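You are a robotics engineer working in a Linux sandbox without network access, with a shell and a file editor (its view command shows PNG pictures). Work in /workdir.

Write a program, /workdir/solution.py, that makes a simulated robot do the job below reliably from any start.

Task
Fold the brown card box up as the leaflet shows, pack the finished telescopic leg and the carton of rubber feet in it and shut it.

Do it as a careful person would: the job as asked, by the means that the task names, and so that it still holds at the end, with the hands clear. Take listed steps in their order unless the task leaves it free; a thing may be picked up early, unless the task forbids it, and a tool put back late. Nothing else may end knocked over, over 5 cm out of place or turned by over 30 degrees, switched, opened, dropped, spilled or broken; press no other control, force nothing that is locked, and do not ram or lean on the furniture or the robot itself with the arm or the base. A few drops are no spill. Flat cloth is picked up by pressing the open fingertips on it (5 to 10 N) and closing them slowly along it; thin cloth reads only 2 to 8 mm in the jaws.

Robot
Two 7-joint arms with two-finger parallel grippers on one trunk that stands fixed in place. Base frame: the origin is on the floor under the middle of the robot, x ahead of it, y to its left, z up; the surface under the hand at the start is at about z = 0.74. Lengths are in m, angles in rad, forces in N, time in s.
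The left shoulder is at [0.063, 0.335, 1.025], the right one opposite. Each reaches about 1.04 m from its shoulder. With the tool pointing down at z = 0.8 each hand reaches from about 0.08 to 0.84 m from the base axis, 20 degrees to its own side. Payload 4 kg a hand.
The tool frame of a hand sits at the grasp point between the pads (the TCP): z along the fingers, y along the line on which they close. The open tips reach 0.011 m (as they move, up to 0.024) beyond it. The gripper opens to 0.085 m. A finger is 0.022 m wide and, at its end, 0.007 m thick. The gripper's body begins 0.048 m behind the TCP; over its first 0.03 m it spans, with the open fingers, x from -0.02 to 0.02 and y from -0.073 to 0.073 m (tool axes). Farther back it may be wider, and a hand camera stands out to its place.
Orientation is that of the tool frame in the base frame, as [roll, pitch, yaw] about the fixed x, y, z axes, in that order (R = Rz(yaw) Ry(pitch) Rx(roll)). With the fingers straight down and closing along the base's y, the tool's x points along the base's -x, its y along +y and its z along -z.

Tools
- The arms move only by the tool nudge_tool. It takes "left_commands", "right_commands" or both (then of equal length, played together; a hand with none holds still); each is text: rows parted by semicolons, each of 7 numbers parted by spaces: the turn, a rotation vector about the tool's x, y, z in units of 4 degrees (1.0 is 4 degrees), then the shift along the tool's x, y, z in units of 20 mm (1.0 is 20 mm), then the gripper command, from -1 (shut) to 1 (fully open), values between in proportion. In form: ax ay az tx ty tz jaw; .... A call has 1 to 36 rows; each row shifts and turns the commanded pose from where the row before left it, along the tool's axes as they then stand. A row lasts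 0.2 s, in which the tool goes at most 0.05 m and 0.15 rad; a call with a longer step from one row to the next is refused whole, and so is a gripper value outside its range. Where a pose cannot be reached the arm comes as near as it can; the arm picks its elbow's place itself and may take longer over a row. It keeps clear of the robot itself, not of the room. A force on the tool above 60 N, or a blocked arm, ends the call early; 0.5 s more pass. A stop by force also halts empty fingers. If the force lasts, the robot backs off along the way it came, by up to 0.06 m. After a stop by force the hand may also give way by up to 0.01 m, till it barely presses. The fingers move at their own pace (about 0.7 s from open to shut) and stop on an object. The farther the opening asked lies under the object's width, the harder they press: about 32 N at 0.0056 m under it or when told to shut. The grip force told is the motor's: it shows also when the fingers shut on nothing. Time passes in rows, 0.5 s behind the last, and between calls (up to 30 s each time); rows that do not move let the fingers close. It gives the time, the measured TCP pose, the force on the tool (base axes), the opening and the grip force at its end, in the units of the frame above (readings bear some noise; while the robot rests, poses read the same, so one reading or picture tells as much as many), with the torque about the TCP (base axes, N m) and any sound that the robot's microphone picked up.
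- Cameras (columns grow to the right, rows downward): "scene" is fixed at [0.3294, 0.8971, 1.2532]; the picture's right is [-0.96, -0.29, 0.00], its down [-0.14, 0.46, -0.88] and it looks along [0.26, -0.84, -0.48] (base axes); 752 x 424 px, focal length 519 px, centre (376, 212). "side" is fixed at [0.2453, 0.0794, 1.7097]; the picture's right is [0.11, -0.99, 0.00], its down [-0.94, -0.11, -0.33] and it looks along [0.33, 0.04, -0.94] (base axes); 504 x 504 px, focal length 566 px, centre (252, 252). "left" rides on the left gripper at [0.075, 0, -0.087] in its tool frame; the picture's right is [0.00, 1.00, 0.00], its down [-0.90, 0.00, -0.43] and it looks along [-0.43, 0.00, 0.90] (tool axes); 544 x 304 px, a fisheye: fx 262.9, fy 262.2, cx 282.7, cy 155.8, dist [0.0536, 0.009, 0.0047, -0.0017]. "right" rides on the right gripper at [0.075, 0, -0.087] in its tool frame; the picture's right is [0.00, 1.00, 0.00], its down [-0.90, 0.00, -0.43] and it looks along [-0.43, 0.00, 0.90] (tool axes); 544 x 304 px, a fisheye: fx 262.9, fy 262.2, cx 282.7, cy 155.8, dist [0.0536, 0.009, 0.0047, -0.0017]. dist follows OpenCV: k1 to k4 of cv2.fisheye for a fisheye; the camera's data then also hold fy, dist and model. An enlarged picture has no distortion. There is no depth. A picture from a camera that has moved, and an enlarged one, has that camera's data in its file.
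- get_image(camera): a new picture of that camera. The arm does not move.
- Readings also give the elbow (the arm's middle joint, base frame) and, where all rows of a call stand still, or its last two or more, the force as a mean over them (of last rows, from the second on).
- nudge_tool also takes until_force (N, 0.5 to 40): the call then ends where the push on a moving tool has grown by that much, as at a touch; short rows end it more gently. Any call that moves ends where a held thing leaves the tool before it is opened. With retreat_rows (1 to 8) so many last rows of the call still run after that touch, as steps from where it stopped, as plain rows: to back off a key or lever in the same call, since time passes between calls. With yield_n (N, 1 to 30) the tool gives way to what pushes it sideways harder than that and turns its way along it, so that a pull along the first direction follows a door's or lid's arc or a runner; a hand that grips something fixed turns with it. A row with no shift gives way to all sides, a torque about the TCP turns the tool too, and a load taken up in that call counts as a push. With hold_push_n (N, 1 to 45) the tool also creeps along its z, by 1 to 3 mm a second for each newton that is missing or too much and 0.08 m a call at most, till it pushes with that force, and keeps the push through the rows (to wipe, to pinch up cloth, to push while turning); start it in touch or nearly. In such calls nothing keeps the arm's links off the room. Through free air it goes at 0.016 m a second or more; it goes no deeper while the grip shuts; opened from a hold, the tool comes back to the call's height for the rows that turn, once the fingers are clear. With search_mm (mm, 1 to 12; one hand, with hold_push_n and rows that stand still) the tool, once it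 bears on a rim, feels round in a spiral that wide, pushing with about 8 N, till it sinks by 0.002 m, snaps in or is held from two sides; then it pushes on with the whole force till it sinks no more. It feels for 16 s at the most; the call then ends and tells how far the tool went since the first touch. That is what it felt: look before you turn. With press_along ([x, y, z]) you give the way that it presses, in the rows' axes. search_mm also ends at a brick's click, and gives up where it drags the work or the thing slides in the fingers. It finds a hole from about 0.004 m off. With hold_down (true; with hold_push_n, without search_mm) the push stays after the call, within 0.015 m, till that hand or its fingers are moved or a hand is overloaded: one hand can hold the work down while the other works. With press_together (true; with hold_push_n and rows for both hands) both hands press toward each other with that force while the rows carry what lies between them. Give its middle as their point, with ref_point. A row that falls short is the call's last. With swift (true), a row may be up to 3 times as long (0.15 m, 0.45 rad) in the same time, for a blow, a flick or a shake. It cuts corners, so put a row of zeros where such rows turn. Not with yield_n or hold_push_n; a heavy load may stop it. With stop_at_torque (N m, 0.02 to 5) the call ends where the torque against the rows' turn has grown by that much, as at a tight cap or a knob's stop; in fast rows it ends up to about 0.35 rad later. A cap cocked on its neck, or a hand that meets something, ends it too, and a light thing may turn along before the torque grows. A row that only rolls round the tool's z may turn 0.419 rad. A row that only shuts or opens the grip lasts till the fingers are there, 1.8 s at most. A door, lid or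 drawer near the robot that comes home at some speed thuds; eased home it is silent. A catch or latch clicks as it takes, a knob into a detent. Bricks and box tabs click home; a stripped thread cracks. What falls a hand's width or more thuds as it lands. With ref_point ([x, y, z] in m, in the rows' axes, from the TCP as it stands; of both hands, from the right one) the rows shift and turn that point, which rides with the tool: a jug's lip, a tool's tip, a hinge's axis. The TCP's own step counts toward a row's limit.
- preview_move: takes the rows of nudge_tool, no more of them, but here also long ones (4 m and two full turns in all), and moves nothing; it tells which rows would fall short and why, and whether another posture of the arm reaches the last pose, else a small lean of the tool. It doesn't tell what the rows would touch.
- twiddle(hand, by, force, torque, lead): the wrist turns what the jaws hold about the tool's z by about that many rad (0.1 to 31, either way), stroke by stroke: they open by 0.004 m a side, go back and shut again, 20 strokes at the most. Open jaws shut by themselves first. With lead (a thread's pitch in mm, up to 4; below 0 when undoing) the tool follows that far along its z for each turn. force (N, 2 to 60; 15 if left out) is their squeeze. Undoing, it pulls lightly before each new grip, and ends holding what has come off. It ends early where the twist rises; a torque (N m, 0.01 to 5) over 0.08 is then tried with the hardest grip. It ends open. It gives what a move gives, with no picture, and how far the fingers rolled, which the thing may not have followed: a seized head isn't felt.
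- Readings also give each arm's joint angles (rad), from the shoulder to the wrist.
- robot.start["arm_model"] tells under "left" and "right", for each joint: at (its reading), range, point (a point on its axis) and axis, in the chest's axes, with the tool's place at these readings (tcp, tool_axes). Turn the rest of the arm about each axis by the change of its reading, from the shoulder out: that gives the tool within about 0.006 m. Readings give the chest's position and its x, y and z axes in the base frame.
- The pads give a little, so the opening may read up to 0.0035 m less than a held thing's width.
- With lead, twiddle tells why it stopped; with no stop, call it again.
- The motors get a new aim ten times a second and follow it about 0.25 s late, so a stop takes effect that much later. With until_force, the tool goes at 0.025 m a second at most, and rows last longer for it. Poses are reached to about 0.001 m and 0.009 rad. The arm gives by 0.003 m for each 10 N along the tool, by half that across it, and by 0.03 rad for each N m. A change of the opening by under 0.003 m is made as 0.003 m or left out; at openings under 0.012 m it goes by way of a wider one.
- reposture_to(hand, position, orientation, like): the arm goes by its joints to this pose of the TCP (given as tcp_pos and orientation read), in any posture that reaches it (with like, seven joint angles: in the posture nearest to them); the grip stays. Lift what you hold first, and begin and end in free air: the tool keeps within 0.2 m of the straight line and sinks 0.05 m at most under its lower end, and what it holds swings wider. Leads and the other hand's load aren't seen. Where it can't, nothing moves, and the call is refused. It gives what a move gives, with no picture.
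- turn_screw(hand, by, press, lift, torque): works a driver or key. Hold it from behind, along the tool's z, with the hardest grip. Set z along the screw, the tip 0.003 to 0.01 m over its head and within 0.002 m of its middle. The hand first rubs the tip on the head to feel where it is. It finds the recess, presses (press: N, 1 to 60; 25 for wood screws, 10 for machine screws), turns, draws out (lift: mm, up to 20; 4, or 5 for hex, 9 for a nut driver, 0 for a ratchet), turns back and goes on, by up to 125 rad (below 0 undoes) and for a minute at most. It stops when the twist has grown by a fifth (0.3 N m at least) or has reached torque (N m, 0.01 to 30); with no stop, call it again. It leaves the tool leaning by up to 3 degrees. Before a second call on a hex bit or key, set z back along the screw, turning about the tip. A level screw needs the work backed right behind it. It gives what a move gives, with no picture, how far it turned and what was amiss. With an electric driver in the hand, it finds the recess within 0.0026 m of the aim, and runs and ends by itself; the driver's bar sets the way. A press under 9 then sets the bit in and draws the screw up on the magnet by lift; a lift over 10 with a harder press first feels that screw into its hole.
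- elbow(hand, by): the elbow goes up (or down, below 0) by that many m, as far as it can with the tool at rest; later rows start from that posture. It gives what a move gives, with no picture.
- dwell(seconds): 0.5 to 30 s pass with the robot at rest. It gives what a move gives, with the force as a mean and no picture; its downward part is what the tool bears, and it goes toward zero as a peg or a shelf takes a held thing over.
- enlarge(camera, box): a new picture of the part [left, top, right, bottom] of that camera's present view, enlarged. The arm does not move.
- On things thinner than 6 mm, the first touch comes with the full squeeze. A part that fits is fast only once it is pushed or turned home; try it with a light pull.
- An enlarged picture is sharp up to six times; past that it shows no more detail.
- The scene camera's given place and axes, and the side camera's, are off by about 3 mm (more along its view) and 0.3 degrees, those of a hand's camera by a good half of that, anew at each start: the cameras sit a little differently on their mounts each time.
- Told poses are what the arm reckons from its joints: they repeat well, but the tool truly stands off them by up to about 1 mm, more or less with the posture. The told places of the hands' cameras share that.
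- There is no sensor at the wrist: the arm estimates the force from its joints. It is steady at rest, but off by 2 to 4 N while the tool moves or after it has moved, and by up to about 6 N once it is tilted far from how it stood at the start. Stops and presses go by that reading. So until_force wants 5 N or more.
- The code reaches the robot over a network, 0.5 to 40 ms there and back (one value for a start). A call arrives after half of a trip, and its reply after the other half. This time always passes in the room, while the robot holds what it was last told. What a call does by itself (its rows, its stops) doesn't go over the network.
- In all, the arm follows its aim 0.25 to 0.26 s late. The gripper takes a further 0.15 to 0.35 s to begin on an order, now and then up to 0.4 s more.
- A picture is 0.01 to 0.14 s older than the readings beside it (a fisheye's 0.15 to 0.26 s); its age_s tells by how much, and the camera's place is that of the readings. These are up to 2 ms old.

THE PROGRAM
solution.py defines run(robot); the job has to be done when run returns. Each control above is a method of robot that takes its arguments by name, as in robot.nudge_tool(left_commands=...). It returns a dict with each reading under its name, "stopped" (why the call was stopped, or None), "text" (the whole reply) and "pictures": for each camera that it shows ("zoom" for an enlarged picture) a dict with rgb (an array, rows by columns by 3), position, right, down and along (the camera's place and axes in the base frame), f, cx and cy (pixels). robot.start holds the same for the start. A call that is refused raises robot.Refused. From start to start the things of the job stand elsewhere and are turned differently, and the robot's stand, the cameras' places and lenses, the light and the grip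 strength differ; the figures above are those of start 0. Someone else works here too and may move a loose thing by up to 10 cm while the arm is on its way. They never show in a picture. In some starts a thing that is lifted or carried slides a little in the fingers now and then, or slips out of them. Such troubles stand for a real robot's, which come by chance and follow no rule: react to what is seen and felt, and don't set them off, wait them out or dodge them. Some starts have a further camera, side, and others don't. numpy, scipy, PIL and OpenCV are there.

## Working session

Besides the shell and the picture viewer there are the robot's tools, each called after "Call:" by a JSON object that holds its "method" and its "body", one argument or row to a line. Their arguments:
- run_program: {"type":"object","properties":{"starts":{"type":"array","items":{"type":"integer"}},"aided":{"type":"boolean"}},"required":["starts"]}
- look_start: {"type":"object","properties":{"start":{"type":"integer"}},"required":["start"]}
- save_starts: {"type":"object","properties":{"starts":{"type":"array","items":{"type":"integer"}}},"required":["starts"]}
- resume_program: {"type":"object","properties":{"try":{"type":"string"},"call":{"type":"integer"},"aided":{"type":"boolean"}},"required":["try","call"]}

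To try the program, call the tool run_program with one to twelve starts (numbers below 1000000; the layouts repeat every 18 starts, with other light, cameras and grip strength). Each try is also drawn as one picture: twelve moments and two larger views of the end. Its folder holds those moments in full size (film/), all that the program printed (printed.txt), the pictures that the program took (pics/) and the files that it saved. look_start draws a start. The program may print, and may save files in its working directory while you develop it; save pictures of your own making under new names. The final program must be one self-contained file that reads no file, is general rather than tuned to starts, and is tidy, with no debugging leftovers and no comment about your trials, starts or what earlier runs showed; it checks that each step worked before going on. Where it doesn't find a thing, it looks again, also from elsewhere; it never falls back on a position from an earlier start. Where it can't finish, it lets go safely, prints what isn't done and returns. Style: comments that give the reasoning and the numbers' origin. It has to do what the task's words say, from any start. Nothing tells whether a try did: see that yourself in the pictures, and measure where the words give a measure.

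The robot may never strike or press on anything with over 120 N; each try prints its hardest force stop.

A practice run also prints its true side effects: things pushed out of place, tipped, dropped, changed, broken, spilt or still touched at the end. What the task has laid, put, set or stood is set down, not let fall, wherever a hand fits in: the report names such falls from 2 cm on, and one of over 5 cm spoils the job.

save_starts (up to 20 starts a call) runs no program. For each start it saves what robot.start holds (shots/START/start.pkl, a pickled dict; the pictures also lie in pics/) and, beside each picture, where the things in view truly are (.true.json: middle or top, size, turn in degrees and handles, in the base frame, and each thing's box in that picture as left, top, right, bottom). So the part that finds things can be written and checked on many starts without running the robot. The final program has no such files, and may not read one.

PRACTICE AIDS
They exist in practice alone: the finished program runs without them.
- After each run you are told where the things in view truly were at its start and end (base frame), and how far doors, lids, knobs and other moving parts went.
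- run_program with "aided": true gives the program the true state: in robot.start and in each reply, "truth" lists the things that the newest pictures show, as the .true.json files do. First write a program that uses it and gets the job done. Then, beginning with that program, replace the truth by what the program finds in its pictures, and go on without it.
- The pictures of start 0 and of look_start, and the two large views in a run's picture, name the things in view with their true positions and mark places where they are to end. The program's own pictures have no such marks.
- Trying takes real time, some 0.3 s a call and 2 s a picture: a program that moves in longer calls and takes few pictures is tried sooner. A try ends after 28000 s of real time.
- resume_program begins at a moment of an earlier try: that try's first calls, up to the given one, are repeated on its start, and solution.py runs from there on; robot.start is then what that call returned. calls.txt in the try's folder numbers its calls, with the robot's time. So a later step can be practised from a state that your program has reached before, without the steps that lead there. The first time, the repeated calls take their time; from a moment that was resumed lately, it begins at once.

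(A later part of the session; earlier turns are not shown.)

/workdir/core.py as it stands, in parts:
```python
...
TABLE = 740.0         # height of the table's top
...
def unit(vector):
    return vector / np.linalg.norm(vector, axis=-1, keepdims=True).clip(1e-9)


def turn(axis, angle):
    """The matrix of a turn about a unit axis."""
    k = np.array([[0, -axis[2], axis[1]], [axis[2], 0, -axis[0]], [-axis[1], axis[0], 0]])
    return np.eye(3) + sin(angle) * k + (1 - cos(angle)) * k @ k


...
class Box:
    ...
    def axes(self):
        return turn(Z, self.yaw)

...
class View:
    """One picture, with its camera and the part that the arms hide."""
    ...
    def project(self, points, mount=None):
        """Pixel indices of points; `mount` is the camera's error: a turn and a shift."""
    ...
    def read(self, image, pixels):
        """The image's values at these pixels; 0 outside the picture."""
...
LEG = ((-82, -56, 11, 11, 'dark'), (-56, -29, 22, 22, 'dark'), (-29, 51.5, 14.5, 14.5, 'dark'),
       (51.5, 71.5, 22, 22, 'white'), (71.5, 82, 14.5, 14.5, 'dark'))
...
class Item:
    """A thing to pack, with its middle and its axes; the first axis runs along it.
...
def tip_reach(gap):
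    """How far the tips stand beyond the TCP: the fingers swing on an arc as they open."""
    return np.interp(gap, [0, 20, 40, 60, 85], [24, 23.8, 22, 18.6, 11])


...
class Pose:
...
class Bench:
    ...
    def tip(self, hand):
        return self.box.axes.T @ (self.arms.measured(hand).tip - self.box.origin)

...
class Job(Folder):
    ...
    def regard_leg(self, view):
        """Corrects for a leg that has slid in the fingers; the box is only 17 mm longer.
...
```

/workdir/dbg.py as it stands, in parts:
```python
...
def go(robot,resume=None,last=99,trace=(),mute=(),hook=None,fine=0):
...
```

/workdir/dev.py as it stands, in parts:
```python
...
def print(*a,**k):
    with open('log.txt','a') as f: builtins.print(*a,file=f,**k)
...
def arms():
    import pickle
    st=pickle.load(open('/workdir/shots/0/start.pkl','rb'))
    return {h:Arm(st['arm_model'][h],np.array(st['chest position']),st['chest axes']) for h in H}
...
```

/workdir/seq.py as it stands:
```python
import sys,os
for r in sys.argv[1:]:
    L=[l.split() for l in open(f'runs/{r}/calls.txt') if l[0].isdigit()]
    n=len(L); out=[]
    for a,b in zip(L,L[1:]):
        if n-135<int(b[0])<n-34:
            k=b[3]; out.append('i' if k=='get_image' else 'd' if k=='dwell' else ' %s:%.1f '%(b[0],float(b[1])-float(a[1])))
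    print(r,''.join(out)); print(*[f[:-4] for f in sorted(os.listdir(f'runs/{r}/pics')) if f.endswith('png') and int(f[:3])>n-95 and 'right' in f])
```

```bash
cd /workdir && cmp solution.py core_081.py
for s in 124 127 134 132; do echo == $s; python seq.py 081_start$s | tail -c 1500; ls runs/081_start$s/pics | grep png | tail -75 | tr '\n' ' ' | sed 's/.png//g' | cut -c1-900; echo; done; cat src/p2b_items.py
```

```text
== 124
081_start124 ii 443:0.8  444:3.0 diii 449:4.3 di 452:1.3 di 455:1.6  456:1.4 di 459:1.6  460:1.9  461:2.4  462:1.1  463:2.7  464:1.1  465:2.8 diii 470:0.9  471:3.5  472:2.1  473:1.8 dii 477:0.9  478:0.7  479:3.0 diii 484:5.1  485:1.7  486:2.5  487:2.1 diiii 493:4.3  494:3.1 diii 499:5.2  500:1.7  501:2.5  502:2.1 diiii 508:4.8  509:3.3 diii 514:5.0  515:1.8  516:2.4  517:2.1 diiii 523:3.6  524:3.3 diii 529:4.7  530:1.7  531:2.4  532:1.4 diiii 538:3.4  539:3.2 d
481_right 486_right 491_right 494_right 498_right 507_right 515_right 521_right 530_right 536_right 545_right 551_right 560_right 566_right 575_right 581_right 590_right 596_right 605_right 611_right
396_scene 421_left 422_right 423_scene 428_left 429_right 440_left 441_right 447_right 448_scene 449_side 452_right 455_right 459_right 468_right 469_left 470_scene 481_right 482_left 486_right 487_scene 488_side 491_right 494_right 498_right 507_right 508_left 509_scene 515_right 516_left 521_right 522_scene 523_side 529_left 530_right 531_scene 532_side 536_right 537_scene 538_side 544_left 545_right 546_scene 547_side 551_right 552_scene 553_side 559_left 560_right 561_scene 562_side 566_right 567_scene 568_side 574_left 575_right 576_scene 577_side 581_right 582_scene 583_side 589_left 590_right 591_scene 592_side 596_right 597_scene 598_side 604_left 605_right 606_scene 607_side 611_right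 612_scene 613_side 

== 127
081_start127  481:1.1  482:2.7  483:1.1  484:2.7 diii 489:1.1  490:3.2  491:2.1  492:1.8 dii 496:0.9  497:3.6 diii 502:5.3 di 505:2.0  506:1.7  507:6.9  508:1.3 diiii 514:3.4  515:3.1 diii 520:4.8 di 523:2.2  524:1.7  525:0.8  526:6.1  527:1.2 diiii 533:3.4  534:3.2 diii 539:4.4 di 542:1.8  543:1.7  544:6.2  545:1.2 diiii 551:3.4  552:3.1 diii 557:4.6 di 560:1.7  561:1.7  562:6.4  563:1.1 diiii 569:3.1  570:3.3 diii 575:4.5 di 578:1.7  579:1.7  580:6.2 
526_right 534_right 539_right 544_right 551_right 557_right 562_right 570_right 576_right 581_right 588_right 594_right 599_right 606_right 612_right 617_right 624_right 630_right 635_right 642_right 648_right 653_right
460_right 466_right 467_scene 468_side 471_right 474_right 478_right 487_right 488_left 489_scene 500_right 501_left 505_right 506_scene 507_side 510_right 513_right 517_right 526_right 527_left 528_scene 534_right 535_left 539_right 540_scene 541_side 544_right 550_left 551_right 552_scene 553_side 557_right 558_scene 559_side 562_right 569_left 570_right 571_scene 572_side 576_right 577_scene 578_side 581_right 587_left 588_right 589_scene 590_side 594_right 595_scene 596_side 599_right 605_left 606_right 607_scene 608_side 612_right 613_scene 614_side 617_right 623_left 624_right 625_scene 626_side 630_right 631_scene 632_side 635_right 641_left 642_right 643_scene 644_side 648_right 649_scene 650_side 653_right 

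== 134
081_start134  455:1.4 di 458:1.5  459:1.3 di 462:1.6  463:1.9  464:2.1  465:1.1  466:2.2  467:1.1  468:2.7 diii 473:0.8  474:3.5  475:2.3  476:1.8 dii 480:0.8  481:2.9 diii 486:4.7 di 489:2.0  490:1.7  491:6.2  492:1.3 diiii 498:3.7  499:3.1 diii 504:4.6  505:1.7  506:2.7  507:1.1 diiii 513:3.3  514:3.1 diii 519:4.4 di 522:1.8  523:1.7  524:6.2  525:2.1 diiii 531:3.9  532:3.1 diii 537:4.6  538:1.7  539:2.8  540:1.1 diiii 546:3.4  547:3.1 diii 552:4.7  553:1.7  554:2.7 
495_right 498_right 502_right 511_right 519_right 524_right 529_right 536_right 542_right 551_right 557_right 562_right 569_right 575_right 584_right 590_right 599_right 605_right 610_right 617_right 623_right 628_right
430_left 431_right 443_left 444_right 450_right 451_scene 452_side 455_right 458_right 462_right 472_right 473_left 474_scene 485_right 486_left 490_right 491_scene 492_side 495_right 498_right 502_right 511_right 512_left 513_scene 519_right 520_left 524_right 525_scene 526_side 529_right 535_left 536_right 537_scene 538_side 542_right 543_scene 544_side 550_left 551_right 552_scene 553_side 557_right 558_scene 559_side 562_right 568_left 569_right 570_scene 571_side 575_right 576_scene 577_side 583_left 584_right 585_scene 586_side 590_right 591_scene 592_side 598_left 599_right 600_scene 601_side 605_right 606_scene 607_side 610_right 616_left 617_right 618_scene 619_side 623_right 624_scene 625_side 628_right 

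== 132
081_start132  445:1.2  446:2.7 diii 451:1.5  452:2.4  453:0.7  454:2.0  455:0.7  456:1.2  457:0.8  458:0.9  459:3.1  460:3.2  461:0.7  462:1.2  463:0.8  464:1.2  465:0.7  466:2.2  467:1.7  468:4.3  469:1.5 diiii 475:3.4  476:3.2 diii 481:2.7 di 484:1.4 di 487:2.5  488:1.4 di 491:1.6  492:1.9  493:2.3  494:1.2  495:3.1  496:1.3  497:2.7 diii 502:1.6  503:4.0  504:2.1  505:2.5 dii 509:0.9  510:3.1 diii 515:4.5 di 518:2.1 di 521:1.5  522:1.3 di 525:1.5  526:2.0  527:2.3  528:1.1  529:3.2  530:1.1  531:2.9 diii 536:1.0  537:3.5  538:2.2  539:2.4 dii 543:0.9  544:3.3 
489_right 513_right 519_right 524_right 527_right 531_right 540_right 548_right 553_right 558_right 561_right 565_right 574_right 582_right 591_right 600_right 619_right
269_left 270_right 299_left 300_right 301_scene 309_left 310_right 311_scene 317_left 318_right 330_left 331_right 338_left 339_right 349_left 350_right 351_scene 376_left 377_right 378_scene 387_left 388_right 414_left 415_right 416_scene 441_left 442_right 443_scene 448_left 449_right 461_left 462_right 468_right 469_scene 470_side 473_right 476_right 480_right 489_right 490_left 491_scene 512_left 513_right 514_scene 515_side 519_right 520_scene 521_side 524_right 527_right 531_right 540_right 541_left 542_scene 548_right 549_left 553_right 554_scene 555_side 558_right 561_right 565_right 574_right 575_left 576_scene 582_right 583_left 590_left 591_right 599_left 600_right 601_scene 618_left 619_right 620_scene 



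# --------------------------------------------------------------------------------------------
# The things to pack. Each is a row of blocks: found by its colours, then fitted by its edges.
# --------------------------------------------------------------------------------------------

# Along the thing from, to; width, height, colour. Measured in the pictures, like the box.
LEG = ((-82, -56, 11, 11, 'dark'), (-56, -29, 22, 22, 'dark'), (-29, 51.5, 14.5, 14.5, 'dark'),
       (51.5, 71.5, 22, 22, 'white'), (71.5, 82, 14.5, 14.5, 'dark'))
CARTON = ((-32, 32, 40, 23, 'yellow'),)
# Weights of the logs of red, green and blue, and a patch size that the colour does not fill.
COLOURS = {'dark': ((-1, 0, 0), 45), 'white': ((0, 0, 1), 45), 'yellow': ((-1, 2, -1), 75)}
CELL = 3.0            # of the map in which things are sought
FAINT = 0.15          # in the log of the light; the wood's grain and shadows stay under this
CRISP = 0.4           # mean sharpness at which every edge is there: a step of 0.2 in the log
BLUNT = 0.33          # and under which the edges are not the thing's own


def colour_maps(views, grid):
    """How much darker, whiter and more yellow than its surroundings each place of the grid is."""
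    maps, count = dict.fromkeys(COLOURS, 0.0), 0
    for view in views:
        pixels = view.project(grid)
        light, seen = view.read(view.light, pixels), view.read(view.clear, pixels) > 0.9
        for colour, (weights, size) in COLOURS.items():
            image = np.where(seen, light @ weights, 99).astype(np.float32)
            disc = cv2.getStructuringElement(cv2.MORPH_ELLIPSE, (int(size / CELL),) * 2)
            maps[colour] += seen * cv2.morphologyEx(image, cv2.MORPH_TOPHAT, disc).clip(0, 0.8)
        count += seen
    return {colour: total / np.maximum(count, 1.5) for colour, total in maps.items()}


class Item:
    """A thing to pack, with its middle and its axes; the first axis runs along it.

    It is `grip` wide between the fingers, at each of its `holds`.
    """

    def __init__(self, name, blocks, grip, holds):
        self.name, self.blocks, self.grip, self.holds = name, blocks, grip, holds
        self.height = max(block[3] for block in blocks)
        self.middle, self.axes = np.zeros(3), np.eye(3)
        edges = []      # point, direction, and the normal of a face that shows the edge
        for first, last, width, height, _ in blocks:
            corners = np.array([(first, width / 2, 0), (last, width / 2, 0),
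                                (last, -width / 2, 0), (first, -width / 2, 0)])
            for a, b in zip(corners, np.roll(corners, -1, axis=0)):
                along, count = unit(b - a), 8    # as many on the short edges, which fix the length
                if along[1] and any(other[2] > width and a[0] in other[:2] for other in blocks):
                    continue    # this end is inside a thicker block
                for point in np.linspace(a, b, count + 2)[1:-1]:
                    edges += [(point + height / 2 * Z, along, Z),
                              (point - height / 2 * Z, along, np.cross(Z, along))]
        self.edges = np.swapaxes(edges, 0, 1)

    @property
    def yaw(self):
        return np.degrees(np.arctan2(self.axes[1, 0], self.axes[0, 0]))

    def points(self):
        return self.edges[0] @ self.axes.T + self.middle

    def sharpness(self, view, middles, axes, blur):
        """For each pose and edge point, the step in colour there, 0 to 1; nan where hidden."""
        points, (along, facing) = self.points(), self.edges[1:] @ self.axes.T
        shown = ((view.position - points) * facing).sum(axis=1) > 0
        normal = unit(view.project(points + along) - view.project(points))[:, ::-1] * (1, -1)
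        reach = np.maximum(blur * view.camera['f'] / view.range(points), 1.2)
        pixels = view.project(self.edges[0, shown] @ axes.swapaxes(1, 2) + middles[:, None])
        sides = [pixels + sign * (normal * reach[:, None])[shown] for sign in (-1, 1)]
        contrast = np.linalg.norm(np.subtract(*(view.read(view.light, at) for at in sides)), axis=2)
        seen = np.minimum(*(view.read(view.clear, at) for at in sides)) > 0.9
        return np.where(seen, contrast / (contrast + 0.3), np.nan)

    def fit(self, views, shifts, pivots=(Z,), first=(4, 2)):
        """Finds the sharpest pose along the shifts and about the pivots; is it crisp in all views?

        A grid is tried first (its step, and the steps to either side), then ever finer moves.
        """
        for step, span in (first, *[(step, 1) for step in (3, 2, 1, 0.5) for _ in range(3)]):
            count = np.arange(-span, span + 1)
            turns = [Rotation.from_rotvec(np.radians(step) * np.dot(move, pivots)).as_matrix()
                     for move in itertools.product((-1, 0, 1), repeat=len(pivots))]
            moves = np.array(list(itertools.product(count, repeat=len(shifts))))
            middles = np.tile(self.middle + step * moves @ shifts, (len(turns), 1))
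            axes = np.repeat(turns @ self.axes, len(moves), axis=0)
            steps = [self.sharpness(view, middles, axes, 0.8 * step) for view in views]
            # Hidden edges count as middling, so that the fit neither seeks nor shuns them.
            best = sum(np.nan_to_num(s, nan=0.3).mean(axis=1) for s in steps).argmax()
            self.middle, self.axes = middles[best], axes[best]
        return min(np.nansum(s[best]) / max(np.isfinite(s[best]).sum(), 25) for s in steps)

    def search(self, views):
        """Seeks the thing on the whole table. Returns the contrast of its faintest block."""
        grid = table_grid(np.arange(150, 800, CELL), np.arange(-420, 480, CELL)) + 18 * Z
        maps, best = colour_maps(views, grid), 0.0
        offsets = CELL * np.moveaxis(np.mgrid[-28:29, -28:29], 0, -1)
        for yaw in range(0, 360, 6):
            a, b = np.moveaxis(offsets @ turn(Z, yaw)[:2, :2], -1, 0)
            masks = [((first < a) & (a < last) & (abs(b) < width / 2), colour)
                     for first, last, width, _, colour in self.blocks
                     if width * (last - first) > 400]       # smaller blocks are lost in the blur
            means = np.array([cv2.filter2D(maps[colour], -1, mask / mask.sum())
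                              for mask, colour in masks])
            score = means.min(axis=0) + 0.5 * means.mean(axis=0)
            if score.max() > best:
                best, cell = score.max(), np.unravel_index(score.argmax(), score.shape)
                self.middle, self.axes, faintest = grid[cell], turn(Z, yaw), means.min(axis=0)[cell]
        return faintest if best else 0.0
```

View /workdir/runs/081_start124/film.png

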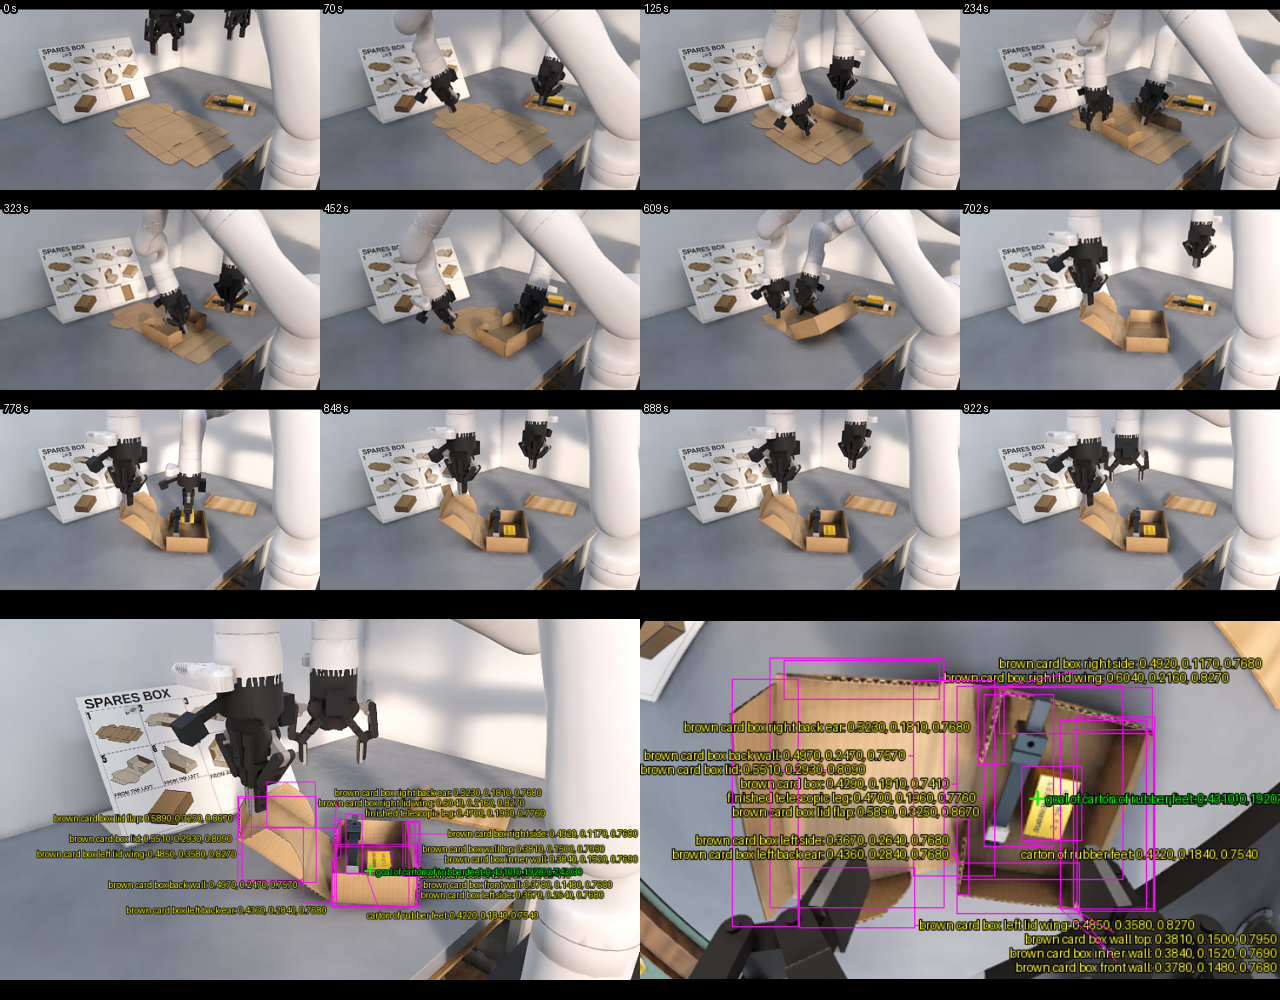

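```bash
cd /workdir && python - <<'EOF'
from PIL import Image
rows=[('124',(459,468,481)),('127',(478,487,500)),('134',(462,472,485)),('132',(480,489,540))]
W=Image.new('RGB',(544*3,304*4))
for r,(s,ns) in enumerate(rows):
    for c,n in enumerate(ns): W.paste(Image.open(f'runs/081_start{s}/pics/{n:03d}_right.png').convert('RGB'),(544*c,304*r))
W.save('v1.png')
EOF
```

```text
(no output)
```

View /workdir/v1.png

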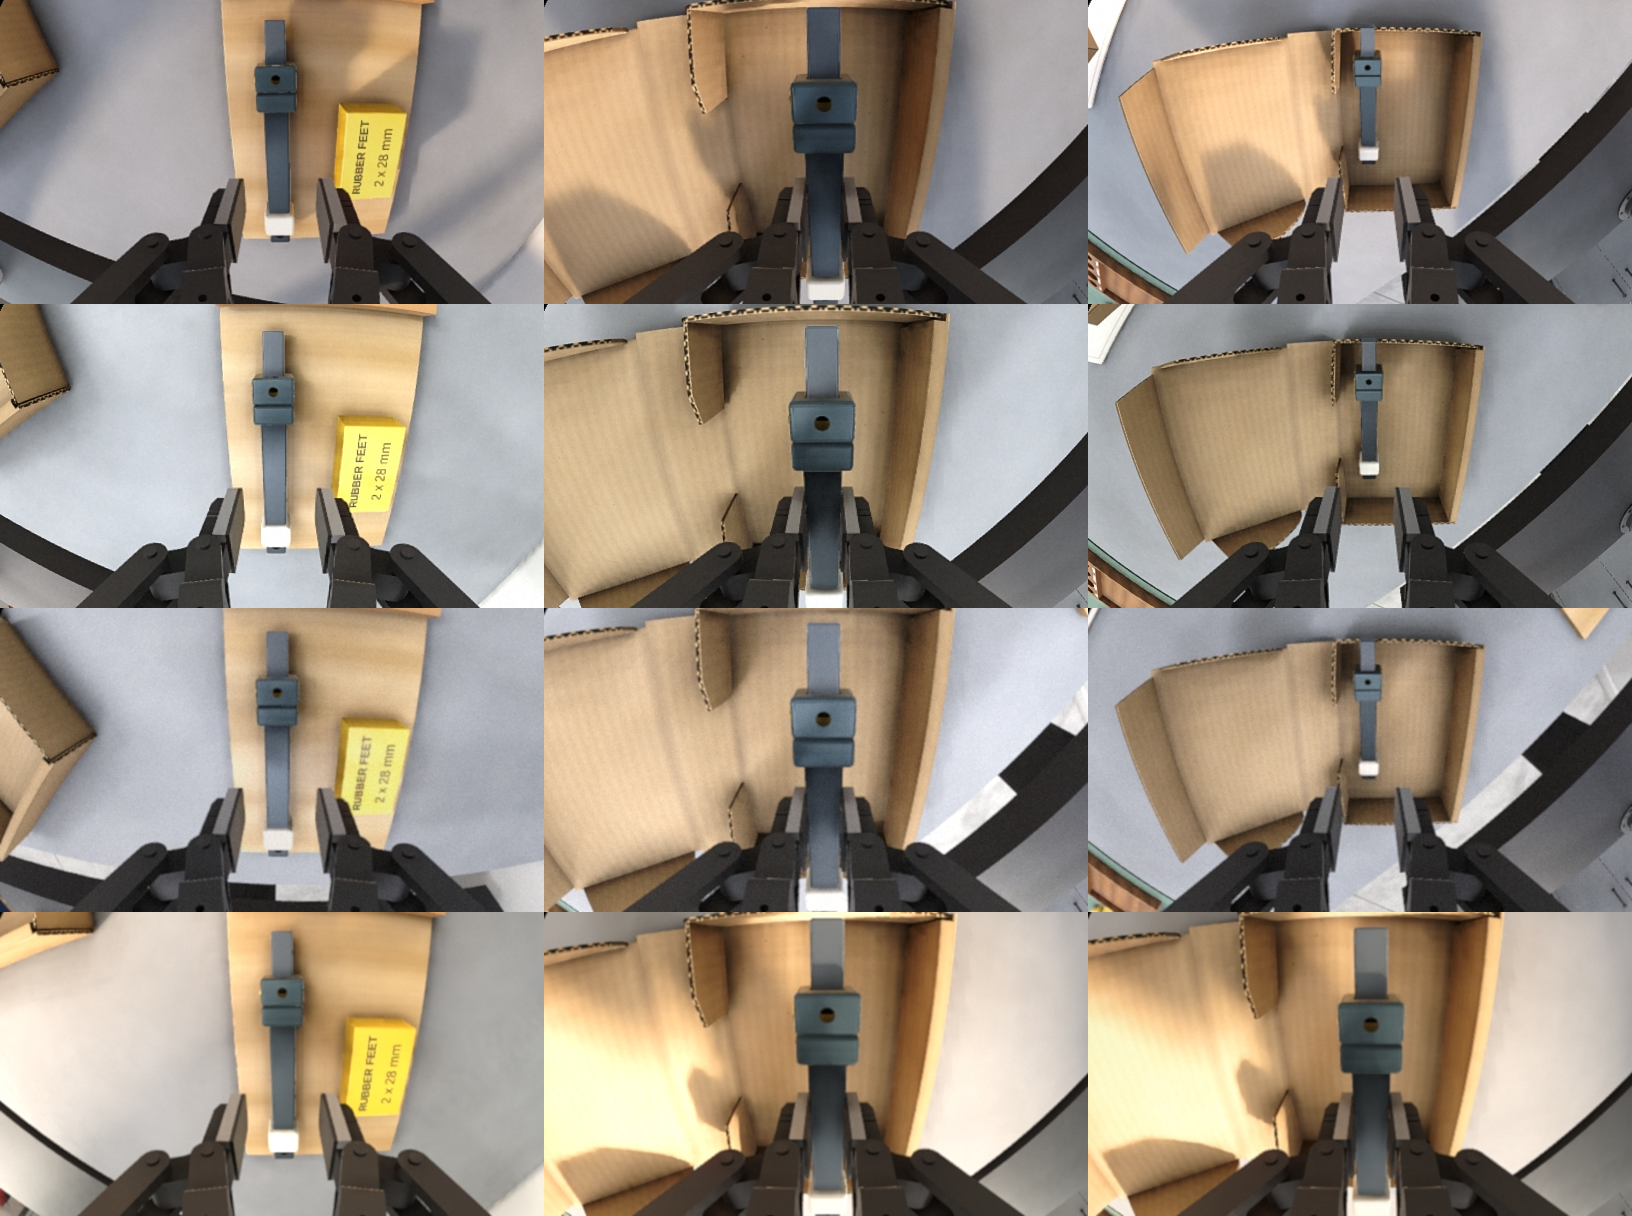

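```bash
cd /workdir && sed -n '/^class View/,/^def /p' src/p2_vision.py | head -150; cat runs/081_start124/pics/468_right.json; cat it.py | head -30
```

```text
class View:
    """One picture, with its camera and the part that the arms hide."""

    def __init__(self, name, picture, mount, spheres):
        self.name, self.camera, self.mount = name, picture, mount
        self.position = 1000 * vec(*picture['position'])
        self.axes = np.array([picture['right'], picture['down'], picture['along']], float)
        self.rgb = cv2.GaussianBlur(np.asarray(picture['rgb'], np.float32), (0, 0), 0.7)
        red, blue = self.rgb[..., 0], self.rgb[..., 2]
        self.tint = (red - blue) / (red + blue + 10)
        self.grey, self.light = self.rgb.mean(axis=2), np.log(self.rgb + 10)
        hidden = np.zeros(self.grey.shape, np.uint8)
        for centre, radius in spheres:
            if (centre - self.position) @ self.axes[2] > radius / 2:
                size = picture['f'] * 1.1 * np.arcsin(min(1, radius / self.range(centre)))
                cv2.circle(hidden, tuple(int(q) for q in self.project(centre)), int(size), 1, -1)
        self.clear = hidden == 0
        self.brown = self.known = self.vote = None

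    def range(self, points):
        return np.linalg.norm(points - self.position, axis=-1)

    def project(self, points, mount=None):
        """Pixel indices of points; `mount` is the camera's error: a turn and a shift."""
        mount, c = self.mount if mount is None else mount, self.camera
        p = (points - self.position) @ self.axes.T
        p = p + np.cross(np.radians(mount[:3]), p) + mount[3:]
        off = np.hypot(p[..., 0], p[..., 1]).clip(1e-9)
        if c.get('model') == 'fisheye':
            angle = np.arctan2(off, p[..., 2]).clip(0, 1.7)
            reach = angle * np.polyval([*c['dist'][::-1], 1], angle ** 2)
        else:
            reach = np.tan(np.arctan2(off, p[..., 2]).clip(0, 1.4))
        return (p[..., :2] * (reach / off)[..., None] * (c['f'], c.get('fy') or c['f'])
                + (c['cx'] - 0.5, c['cy'] - 0.5))

    def read(self, image, pixels):
        """The image's values at these pixels; 0 outside the picture."""
        flat = pixels.reshape(-1, 2).astype(np.float32)
        width = 1024    # cv2.remap takes maps of under 32768 rows only
        grid = np.resize(flat, (-(-len(flat) // width) or 1, width, 2))
        values = cv2.remap(image.astype(np.float32), grid, None, cv2.INTER_LINEAR)
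        depth = image.shape[2:]
        return values.reshape(-1, *depth)[:len(flat)].reshape(pixels.shape[:-1] + depth)

    def table_tint(self):
        """The table is the least brown of the large surfaces within the arms' reach."""
        x, y = np.meshgrid(np.arange(300, 750, 8), np.arange(-400, 600, 8))
        pixels = self.project(np.stack([x, y, np.full(x.shape, TABLE)], axis=-1))
        tints = self.read(self.tint, pixels)[self.read(self.clear & (self.grey > 70), pixels) > 0.9]
        if len(tints) < 100:
            tints = self.tint[self.grey > 70]
        return float(np.median(tints[tints < np.percentile(tints, 10) + CARD_TINT / 2]))

    def balance(self, table_tint, board=None):
        """Scales the colour so that the table reads 0 and the card 1.

        Wood is as brown as card, so brown tells nothing where the board may show.
        """
        self.brown = (self.tint - table_tint) / CARD_TINT
        unknown = self.grey < DARK
        if board is not None:
            pixels = self.project(np.vstack([board, board + BOARD_HEIGHT * Z])).astype(np.int32)
            wood = cv2.fillConvexPoly(np.zeros(unknown.shape, np.uint8), cv2.convexHull(pixels), 1)
            unknown |= (cv2.dilate(wood, np.ones((9, 9), np.uint8)) > 0) & (self.brown > 0.4)
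        unknown = cv2.dilate(unknown.astype(np.uint8), np.ones((3, 3), np.uint8)) > 0
        self.known = self.clear & ~unknown
        self.vote = np.clip(4 * (self.brown - 0.5), -1, 1) * self.known

    def silhouette(self, pixels):
        """Draws the box from the pixels of its rim: both faces and the cut edges between."""
        mask = np.zeros(self.grey.shape, np.uint8)
        under, over = np.round(pixels * 8).astype(np.int32)
        shapes = [face[outline] for outline in SAMPLES.outlines for face in (under, over)]
        shapes += [np.vstack([under[edge], over[edge][::-1]]) for edge in SAMPLES.edges]
        for shape in shapes:
            cv2.fillPoly(mask, [shape], 1, shift=3)
        return mask

    def outline(self, rim):
        """Those rim points that lie on the box's outline: face, index and outward normal."""
        pixels = self.project(rim)
        mask = self.silhouette(pixels)
        index = SAMPLES.between_corners
        along = unit((pixels[:, index + 1] - pixels[:, index - 1]).mean(axis=0))
        normal = np.concatenate([along[:, ::-1] * (1, -1), along[:, ::-1] * (-1, 1)])
        index = np.tile(index, 2)
        face = (((pixels[1, index] - pixels[0, index]) * normal).sum(axis=1) > 0).astype(int)
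        here = pixels[face, index]
        keep = np.ones(len(index), bool)
        for step in (2.0, 4.0):
            keep &= self.read(mask, here + step * normal) < 0.5
        for step in (-2.0, 0.0, 3.0):
            keep &= self.read(self.known, here + step * normal) > 0.9
        return face[keep], index[keep], normal[keep]

    def find_edges(self, pixels, normals, reach):
        """How far along each normal the nearest step from card to table lies; nan for none."""
        steps = reach[:, None] * np.linspace(-1, 1, 41)
        line = pixels[:, None] + steps[..., None] * normals[:, None]
        brown = self.read(self.brown, line) - 0.5
        good = (brown[:, :-1] > 0) & (brown[:, 1:] <= 0)
        good &= self.read(self.vote, line - 2.0 * normals[:, None])[:, :-1] > 0.3
        good &= self.read(self.vote, line + 2.0 * normals[:, None])[:, 1:] < -0.3
        share = brown[:, :-1] / np.where(good, brown[:, :-1] - brown[:, 1:], 1)
        places = np.where(good, steps[:, :-1] + share * np.diff(steps), np.inf)
        nearest = places[np.arange(len(places)), np.abs(places).argmin(axis=1)]
        return np.where(np.isfinite(nearest), nearest, np.nan)


def fit(box, views, loose=(), reaches=(14, 8, 5, 3, 3), calibrate=False):
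{"position": [0.4797, 0.1277, 0.9223], "right": [-0.7693, -0.6387, 0.0138], "down": [-0.5624, 0.6873, 0.4597], "along": [-0.3032, 0.3459, -0.8879], "f": 262.9, "cx": 282.7, "cy": 155.8, "fy": 262.2, "dist": [0.0536, 0.009, 0.0047, -0.0017], "model": "fisheye", "age_s": 0.171}"""offline data for item vision"""
import pickle,glob,json,numpy as np,cv2
from core import *
from PIL import Image
np.set_printoptions(precision=1,suppress=True,linewidth=200)
def tdict(t):
    t=t.get('things',t) if isinstance(t,dict) else t
    return {k['name']:k for k in t}
def load041(n):
    L,t0,t1=pickle.load(open(f'/workdir/runs/041_start{n}/survey.pkl','rb'))
    V=[];tints={}
    for name,pic,sph in L:
        v=View(name,pic,np.zeros(6),sph); tints.setdefault(name,v.table_tint()); v.balance(tints[name]); V.append(v)
    T=tdict(t0); T.update(tdict(t1)); return V,T
def rect(v,c,z,span=110,res=0.6):
    xs=np.arange(c[0]+span,c[0]-span,-res); ys=np.arange(c[1]+span,c[1]-span,-res)
    P=table_grid(xs,ys); P[...,2]=z; q=v.project(P)
    return np.stack([v.read(np.asarray(v.camera['rgb'])[...,k],q) for k in range(3)],-1).astype(np.uint8)
def loadit(f):
    d=pickle.load(open(f,'rb')); V=[]
    for name,cam,mount,clear,tint in d['views']:
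        v=View(name,cam,mount,[]); v.clear=np.unpackbits(clear)[:v.grey.size].reshape(v.grey.shape)>0; v.balance(tint); V.append(v)
    it=Item(d['name'],LEG if d['name']=='leg' else CARTON,0,[]); it.middle,it.axes=d['before']; d['T']=(d['true'][:3],turn(Z,d['true'][3])); return d,V,it
def drawit(v,it,states,S=1.0):
    im=cv2.resize(np.asarray(v.camera['rgb']).copy(),None,fx=S,fy=S,interpolation=cv2.INTER_CUBIC)
    k=cv2.resize((~v.clear).astype(np.uint8),im.shape[1::-1])>0; im[k]=im[k]*0.7+np.array([0,0,70])
    old=it.middle,it.axes
    for st,col in zip(states,((0,255,0),(255,0,0),(0,255,255))):
        it.middle,it.axes=st; P,A,F=it.edges@it.axes.T; P=P+it.middle; sh=((v.position-P)*F).sum(1)>0
        for a in v.project(P[sh]): cv2.circle(im,tuple(int(x) for x in ((a+.5)*S-.5)*8),9,col,-1,shift=3)
```

```bash
cd /workdir && cat > t_regard.py <<'EOF'
"""every right-camera picture with the leg in the hand, from unaided runs; replays regard_leg"""
import glob,json,re,sys,numpy as np,core
from core import *
from it import drawit
from PIL import Image
def load(f):
    c=json.load(open(f[:-3]+'json')); c['rgb']=np.array(Image.open(f).convert('RGB')); return c
def hand_of(c,gap=7.5):
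    r,d,a=(np.array(c[k]) for k in ('right','down','along')); x=unit(-0.9*d-0.43*a); y=unit(r); z=np.cross(x,y); ax=np.stack([np.cross(y,z),y,z],1)
    tcp=np.array(c['position'])*1000-ax@(75,0,-87); return Pose(tcp+ax[:,2]*tip_reach(gap),ax,gap)
def cases(pattern):
    for d in sorted(glob.glob(pattern)):
        for f in sorted(glob.glob(d+'/pics/*_right.png'))[20:]:
            c=json.load(open(f[:-3]+'json')); h=hand_of(c); n=int(f.split('/')[-1][:3])
            if abs(h.tip[2]-TABLE-79)<3.5 and h.tip[1]>150 and h.axes[2,2]<-0.99 and h.axes[1,0]<-0.6 and glob.glob(d+'/pics/%03d_scene.png'%(n+2)) and glob.glob(d+'/pics/%03d_left.png'%(n+1)): yield d.split('/')[-1],n,f
def setup(f):
    c=load(f); h=hand_of(c); v=View('right',c,np.zeros(6),[]); leg=Item('leg',LEG,14.5,[]); leg.middle=h.tip+8*Z
    yaw=np.degrees(np.arctan2(h.axes[1,0],h.axes[0,0]))
    # which end is toward the camera: the white block shows there or not
    p=v.project(h.tip+14*Z+np.outer((56,60,64),h.axes[:,0])); white=v.read(v.rgb,p).min()>150
    leg.axes=turn(Z,yaw+(0 if white else 180)); return v,h,leg,white
class J(Job):
    def __init__(s,h,leg): s.arms=type('A',(),{})(); s.arms.aim={'right':h}; s.leg=leg
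if __name__=='__main__':
    for d,n,f in cases(sys.argv[1]):
        v,h,leg,white=setup(f); m=leg.middle.copy(); S=[]; f0=Item.fit
        def fit(it,*a,**k): r=f0(it,*a,**k); S.append((r,(it.middle-m)@h.axes)); return r
        Item.fit=fit; J(h,leg).regard_leg(v); Item.fit=f0
        print(d,n,'white' if white else 'dark ','shift %.1f'%((leg.middle-m)@h.axes[:,0]),*['%.2f %s'%(r,e.round(1)) for r,e in S])
EOF
python t_regard.py 'runs/081_*'; python t_regard.py 'runs/07[24]_*'
```

```text
081_start128 508 dark  shift 2.5 0.53 [ 2.5 -0.  -1. ] 0.55 [ 2.5 -0.5 -2.5]
081_start131 471 dark  shift -0.5 0.48 [-1.   0.  -0.5] 0.57 [-0.5  1.  -1.5]
081_start132 540 dark  shift 1.0 0.55 [ 1.   0.  -1.5] 0.57 [ 1.   0.  -4.5]
081_start134 472 dark  shift 1.5 0.39 [ 1.5 -0.   1.5] 0.54 [ 1.5 -1.   0.5]
072_start103 471 white shift -1.0 0.56 [-1.   0.  -3.5] 0.64 [-1.   0.5 -3.5]
072_start107 549 dark  shift 0.5 0.28 [-0.5  0.   1.5] 0.55 [ 0.5 -2.  -4. ]
072_start110 511 dark  shift 2.5 0.54 [ 2.5 -0.   1.5] 0.55 [ 2.5 -0.   0.5]
074_start113 473 dark  shift 0.0 0.58 [-0.  0.  2.] 0.61 [0.  0.5 1. ]
074_start121 469 white shift 2.0 0.58 [ 2. -0.  3.] 0.67 [ 2.  -0.5  1. ]
```

```bash
cd /workdir && python - <<'EOF'
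s=open('t_regard.py').read()
s=s.replace("abs(h.tip[2]-TABLE-79)<3.5 and h.tip[1]>150 and h.axes[2,2]<-0.99 and h.axes[1,0]<-0.6","abs(h.tip[2]-TABLE-79)<9 and h.tip[1]>150 and h.axes[2,2]<-0.99 and h.axes[1,0]<-0.6")
s=s.replace("print(d,n,","print(d,n,'%.1f %.1f'%(h.tip[2]-TABLE,np.degrees(np.arcsin(h.axes[2,0]))),")
open('t_regard.py','w').write(s)
EOF
python t_regard.py 'runs/081_*'; python t_regard.py 'runs/07[24]_*'
```

```text
081_start124 468 73.8 -1.8 dark  shift 4.5 0.40 [ 4.5 -0.   2.5] 0.60 [ 4.5 -1.   3. ]
081_start125 511 73.2 -1.2 dark  shift -0.5 0.29 [-1.5 -0.   3. ] 0.55 [-0.5  2.   1. ]
081_start127 487 73.7 -0.6 dark  shift -1.5 0.32 [-2.5  0.  -0.5] 0.56 [-1.5 -1.5 -2. ]
081_start128 508 75.6 -1.8 dark  shift 2.5 0.53 [ 2.5 -0.  -1. ] 0.55 [ 2.5 -0.5 -2.5]
081_start131 471 77.4 -2.2 dark  shift -0.5 0.48 [-1.   0.  -0.5] 0.57 [-0.5  1.  -1.5]
081_start132 489 75.0 -1.7 dark  shift 4.5 0.57 [ 4.5 -0.   0.5] 0.57 [ 4.5 -0.   1. ]
081_start132 540 79.5 -1.7 dark  shift 1.0 0.55 [ 1.   0.  -1.5] 0.57 [ 1.   0.  -4.5]
081_start134 472 81.1 -2.0 dark  shift 1.5 0.39 [ 1.5 -0.   1.5] 0.54 [ 1.5 -1.   0.5]
072_start103 471 77.0 -0.6 white shift -1.0 0.56 [-1.   0.  -3.5] 0.64 [-1.   0.5 -3.5]
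072_start106 450 74.8 -1.6 dark  shift 2.0 0.54 [ 2.  0. -2.] 0.57 [ 2.   0.5 -2. ]
072_start107 508 74.9 -1.2 dark  shift 0.0 0.34 [ 5.  -0.  22.5] 0.35 [ 5.  -5.  20.5]
072_start107 549 80.3 -1.5 dark  shift 0.5 0.28 [-0.5  0.   1.5] 0.55 [ 0.5 -2.  -4. ]
072_start109 489 73.7 -1.5 dark  shift 3.0 0.40 [ 3.  -0.  -1.5] 0.54 [ 3.   1.  -2.5]
072_start110 511 76.7 -1.6 dark  shift 2.5 0.54 [ 2.5 -0.   1.5] 0.55 [ 2.5 -0.   0.5]
074_start113 473 78.4 -2.2 dark  shift 0.0 0.58 [-0.  0.  2.] 0.61 [0.  0.5 1. ]
074_start114 491 74.8 -1.6 dark  shift 4.5 0.48 [ 4.  -0.  -3.5] 0.56 [ 4.5 -0.5 -5.5]
074_start116 472 74.3 -1.4 dark  shift 2.0 0.40 [ 2.  -0.  -2.5] 0.59 [ 2.  -1.  -1.5]
074_start121 469 75.6 -0.2 white shift 2.0 0.58 [ 2. -0.  3.] 0.67 [ 2.  -0.5  1. ]
```

```bash
cd /workdir && python - <<'EOF'
from t_regard import *
np.set_printoptions(precision=1,suppress=True)
for s,ns,b in (('124',(468,481),(429,191)),('127',(487,500),(429,191)),('134',(472,485),(430,191)),('132',(489,540,548),(416,198)),('125',(511,),(427,190))):
    for n in ns:
        c=load(f'runs/081_start{s}/pics/{n}_right.png'); print(s,n,'camera in box frame',turn(Z,40).T@(np.array(c['position'])*1000-(*b,TABLE)))
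EOF
cat > solution.py <<'EOF'
import sys; sys.path.insert(0,'/workdir')
import dbg
def run(robot):
    dbg.go(robot,last=11,trace=(11,),mute=('ear','side','wing','wall','inner','flap'))
EOF
```

```text
124 468 camera in box frame [ -1.9 -81.1 182.3]
124 481 camera in box frame [ 34.4 -99.2 287.4]
127 487 camera in box frame [ -6.2 -79.3 183.8]
127 500 camera in box frame [ 33.5 -97.2 283.8]
134 472 camera in box frame [ -2.1 -76.7 189.3]
134 485 camera in box frame [ 34.5 -99.2 284. ]
132 489 camera in box frame [ -3.6 -80.3 183.7]
132 540 camera in box frame [ -0.8 -78.8 188.1]
132 548 camera in box frame [ 39.3 -74.1 284.4]
125 511 camera in box frame [ -1.7 -78.7 182.6]
```

```bash
cd /workdir && cp core.py solution.py; grep -h "inhand" runs/*/log.txt | grep fin | sed 's/[][]/ /g' | awk '{x=$4;y=$5;z=$6;t=$8; if (x>4||x<-4||z>18||z<10||t>5) print x,y,z,t}' | sort -n | uniq | tr '\n' ';' | cut -c1-2500; echo; grep -h "inhand" runs/*/log.txt | grep -c fin; python - <<'EOF'
import glob,pickle,numpy as np
n=0
for f in sorted(glob.glob('runs/*/it*f.pkl')):
    d=pickle.load(open(f,'rb'))
    if d['name']=='leg' and len(d['views'])==1 and d['before'][0][2]>800 and d['true'][2]>790: n+=1; print(f.split('/')[1][:3]+'_'+f.split('start')[1].split('/')[0],end=' ')
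print(n)
EOF
```

```text
43.2 -1.5 8.4 0;43.5 1.9 9.3 0;

35Traceback (most recent call last):
  File "<stdin>", line 5, in <module>
IndexError: invalid index to scalar variable.
```

```bash
cd /workdir && grep -H "inhand" runs/*/log.txt | sed 's/runs.//; s/.log.txt//; s/inhand//; s/  */ /g' | grep -E "fin" | cut -c1-70 | head -40; grep -H "inhand" runs/*/log.txt | grep car | sed 's/runs.//; s/.log.txt//; s/inhand//; s/  */ /g' | awk -F'[][]' '{split($2,a," "); if (a[1]>3||a[1]<-3||a[3]>11) print}' | head; python - <<'EOF'
import glob,pickle,numpy as np
L=[]
for f in sorted(glob.glob('runs/*/it*f.pkl')):
    d=pickle.load(open(f,'rb'))
    try:
        if d['name']=='leg' and len(d['views'])==1 and d['before'][0][2]>800 and d['true'][2]>790: L.append(f)
    except IndexError: pass
print(len(L),*[f[5:].replace('_start','_').replace('.pkl','') for f in L])
EOF
```

```text
060_start3: 414 fin [-2.9 0.1 16.1] tilt 1 w 16.0
061_start11: 421 fin [-0.8 0.3 14.9] tilt 1 w 16.1
061_start15: 455 fin [-0.2 -0.4 14.7] tilt 1 w 16.0
061_start17: 459 fin [-1.3 -0.4 14.1] tilt 1 w 16.0
061_start19: 436 fin [ 0.8 -0.4 13.9] tilt 1 w 16.0
061_start2: 459 fin [ 1. -0.9 14.5] tilt 3 w 16.1
061_start2: 468 fin [ 0.7 0.6 14.7] tilt 0 w 16.1
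061_start8: 419 fin [ 0.1 -0.5 13.1] tilt 2 w 16.0
062_start20: 481 fin [ 0.3 -0.4 14.9] tilt 2 w 16.0
062_start22: 440 fin [-1.1 -0.4 15.9] tilt 1 w 15.9
062_start23: 424 fin [ 1. -0.1 13.9] tilt 1 w 15.9
062_start25: 445 fin [-0.7 0.6 14.2] tilt 1 w 16.0
062_start27: 441 fin [ 1.8 -0.2 15.9] tilt 2 w 16.1
062_start3: 423 fin [-0.7 0.2 15.2] tilt 1 w 16.0
066_start22: 440 fin [-1.3 -0.2 14.3] tilt 1 w 15.9
067_start22: 440 fin [-1.9 0.3 14.9] tilt 2 w 15.9
067_start22: 505 fin [-1.9 -0.1 18. ] tilt 2 w 15.9
068_start13: 440 fin [-0.9 -0. 15.6] tilt 0 w 15.9
068_start14: 462 fin [-0.7 -0.6 13.6] tilt 1 w 15.9
068_start16: 434 fin [-1.5 -0.2 15.2] tilt 1 w 16.0
068_start18: 443 fin [-0.6 0.3 12.7] tilt 1 w 16.0
068_start21: 450 fin [ 0.7 0.2 16. ] tilt 2 w 16.0
068_start24: 467 fin [-0.6 -0.2 14.5] tilt 1 w 16.0
068_start33: 461 fin [-1.4 0. 17.1] tilt 1 w 16.1
068_start38: 491 fin [ 0.8 0.3 14.7] tilt 2 w 16.1
073_start21: 450 fin [ 0.6 0. 15.1] tilt 1 w 16.0
075_start113: 424 fin [ 1.1 0.4 14.2] tilt 2 w 16.0
078_start0: 446 fin [ 0.1 0.2 13.5] tilt 0 w 15.8
078_start113: 426 fin [ 1.7 0.1 13.1] tilt 2 w 16.0
078_start113: 469 fin [43.5 1.9 9.3] tilt 0 w 62.7
078_start7: 445 fin [ 0.4 -0.2 15.5] tilt 1 w 16.0
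080_start113: 424 fin [ 3.2 0.1 13.6] tilt 1 w 16.0
080_start113: 467 fin [43.2 -1.5 8.4] tilt 0 w 62.7
080_start12: 464 fin [ 1.2 0.3 13.3] tilt 1 w 16.0
080_start12: 467 fin [ 1.7 0.9 16.2] tilt 2 w 16.0
060_start3: 450 car [ 0.9 0.8 14. ] tilt 4 w 63.2
061_start11: 455 car [ 0.4 0.4 12. ] tilt 3 w 63.7
062_start27: 500 car [ 0.5 0. 12.8] tilt 0 w 63.1
062_start3: 458 car [-0.4 -0. 11.8] tilt 3 w 63.2
068_start18: 477 car [ 2. 0.3 11.2] tilt 0 w 63.2
068_start33: 495 car [-1.2 0.3 11.8] tilt 0 w 62.8
073_start21: 524 car [-0.6 -0.6 11.7] tilt 0 w 62.8
078_start0: 480 car [3.3 0.3 9.4] tilt 0 w 62.6
078_start7: 479 car [-0.9 -0.2 11.1] tilt 0 w 63.2
080_start12: 498 car [-0.7 -0.4 11.2] tilt 0 w 63.4
34 055_1/it148f 055_4/it043f 055_4/it084f 060_3/it421f 061_11/it428f 061_15/it462f 061_17/it466f 061_19/it443f 061_2/it466f 061_8/it426f 062_20/it488f 062_22/it447f 062_23/it431f 062_25/it452f 062_27/it448f 062_3/it430f 067_22/it512f 067_22/it553f 068_13/it447f 068_14/it469f 068_16/it441f 068_18/it450f 068_21/it457f 068_24/it474f 068_33/it468f 068_38/it498f 073_21/it457f 073_21/it497f 075_113/it431f 078_0/it453f 078_113/it433f 078_7/it452f 080_113/it431f 080_12/it471f
```

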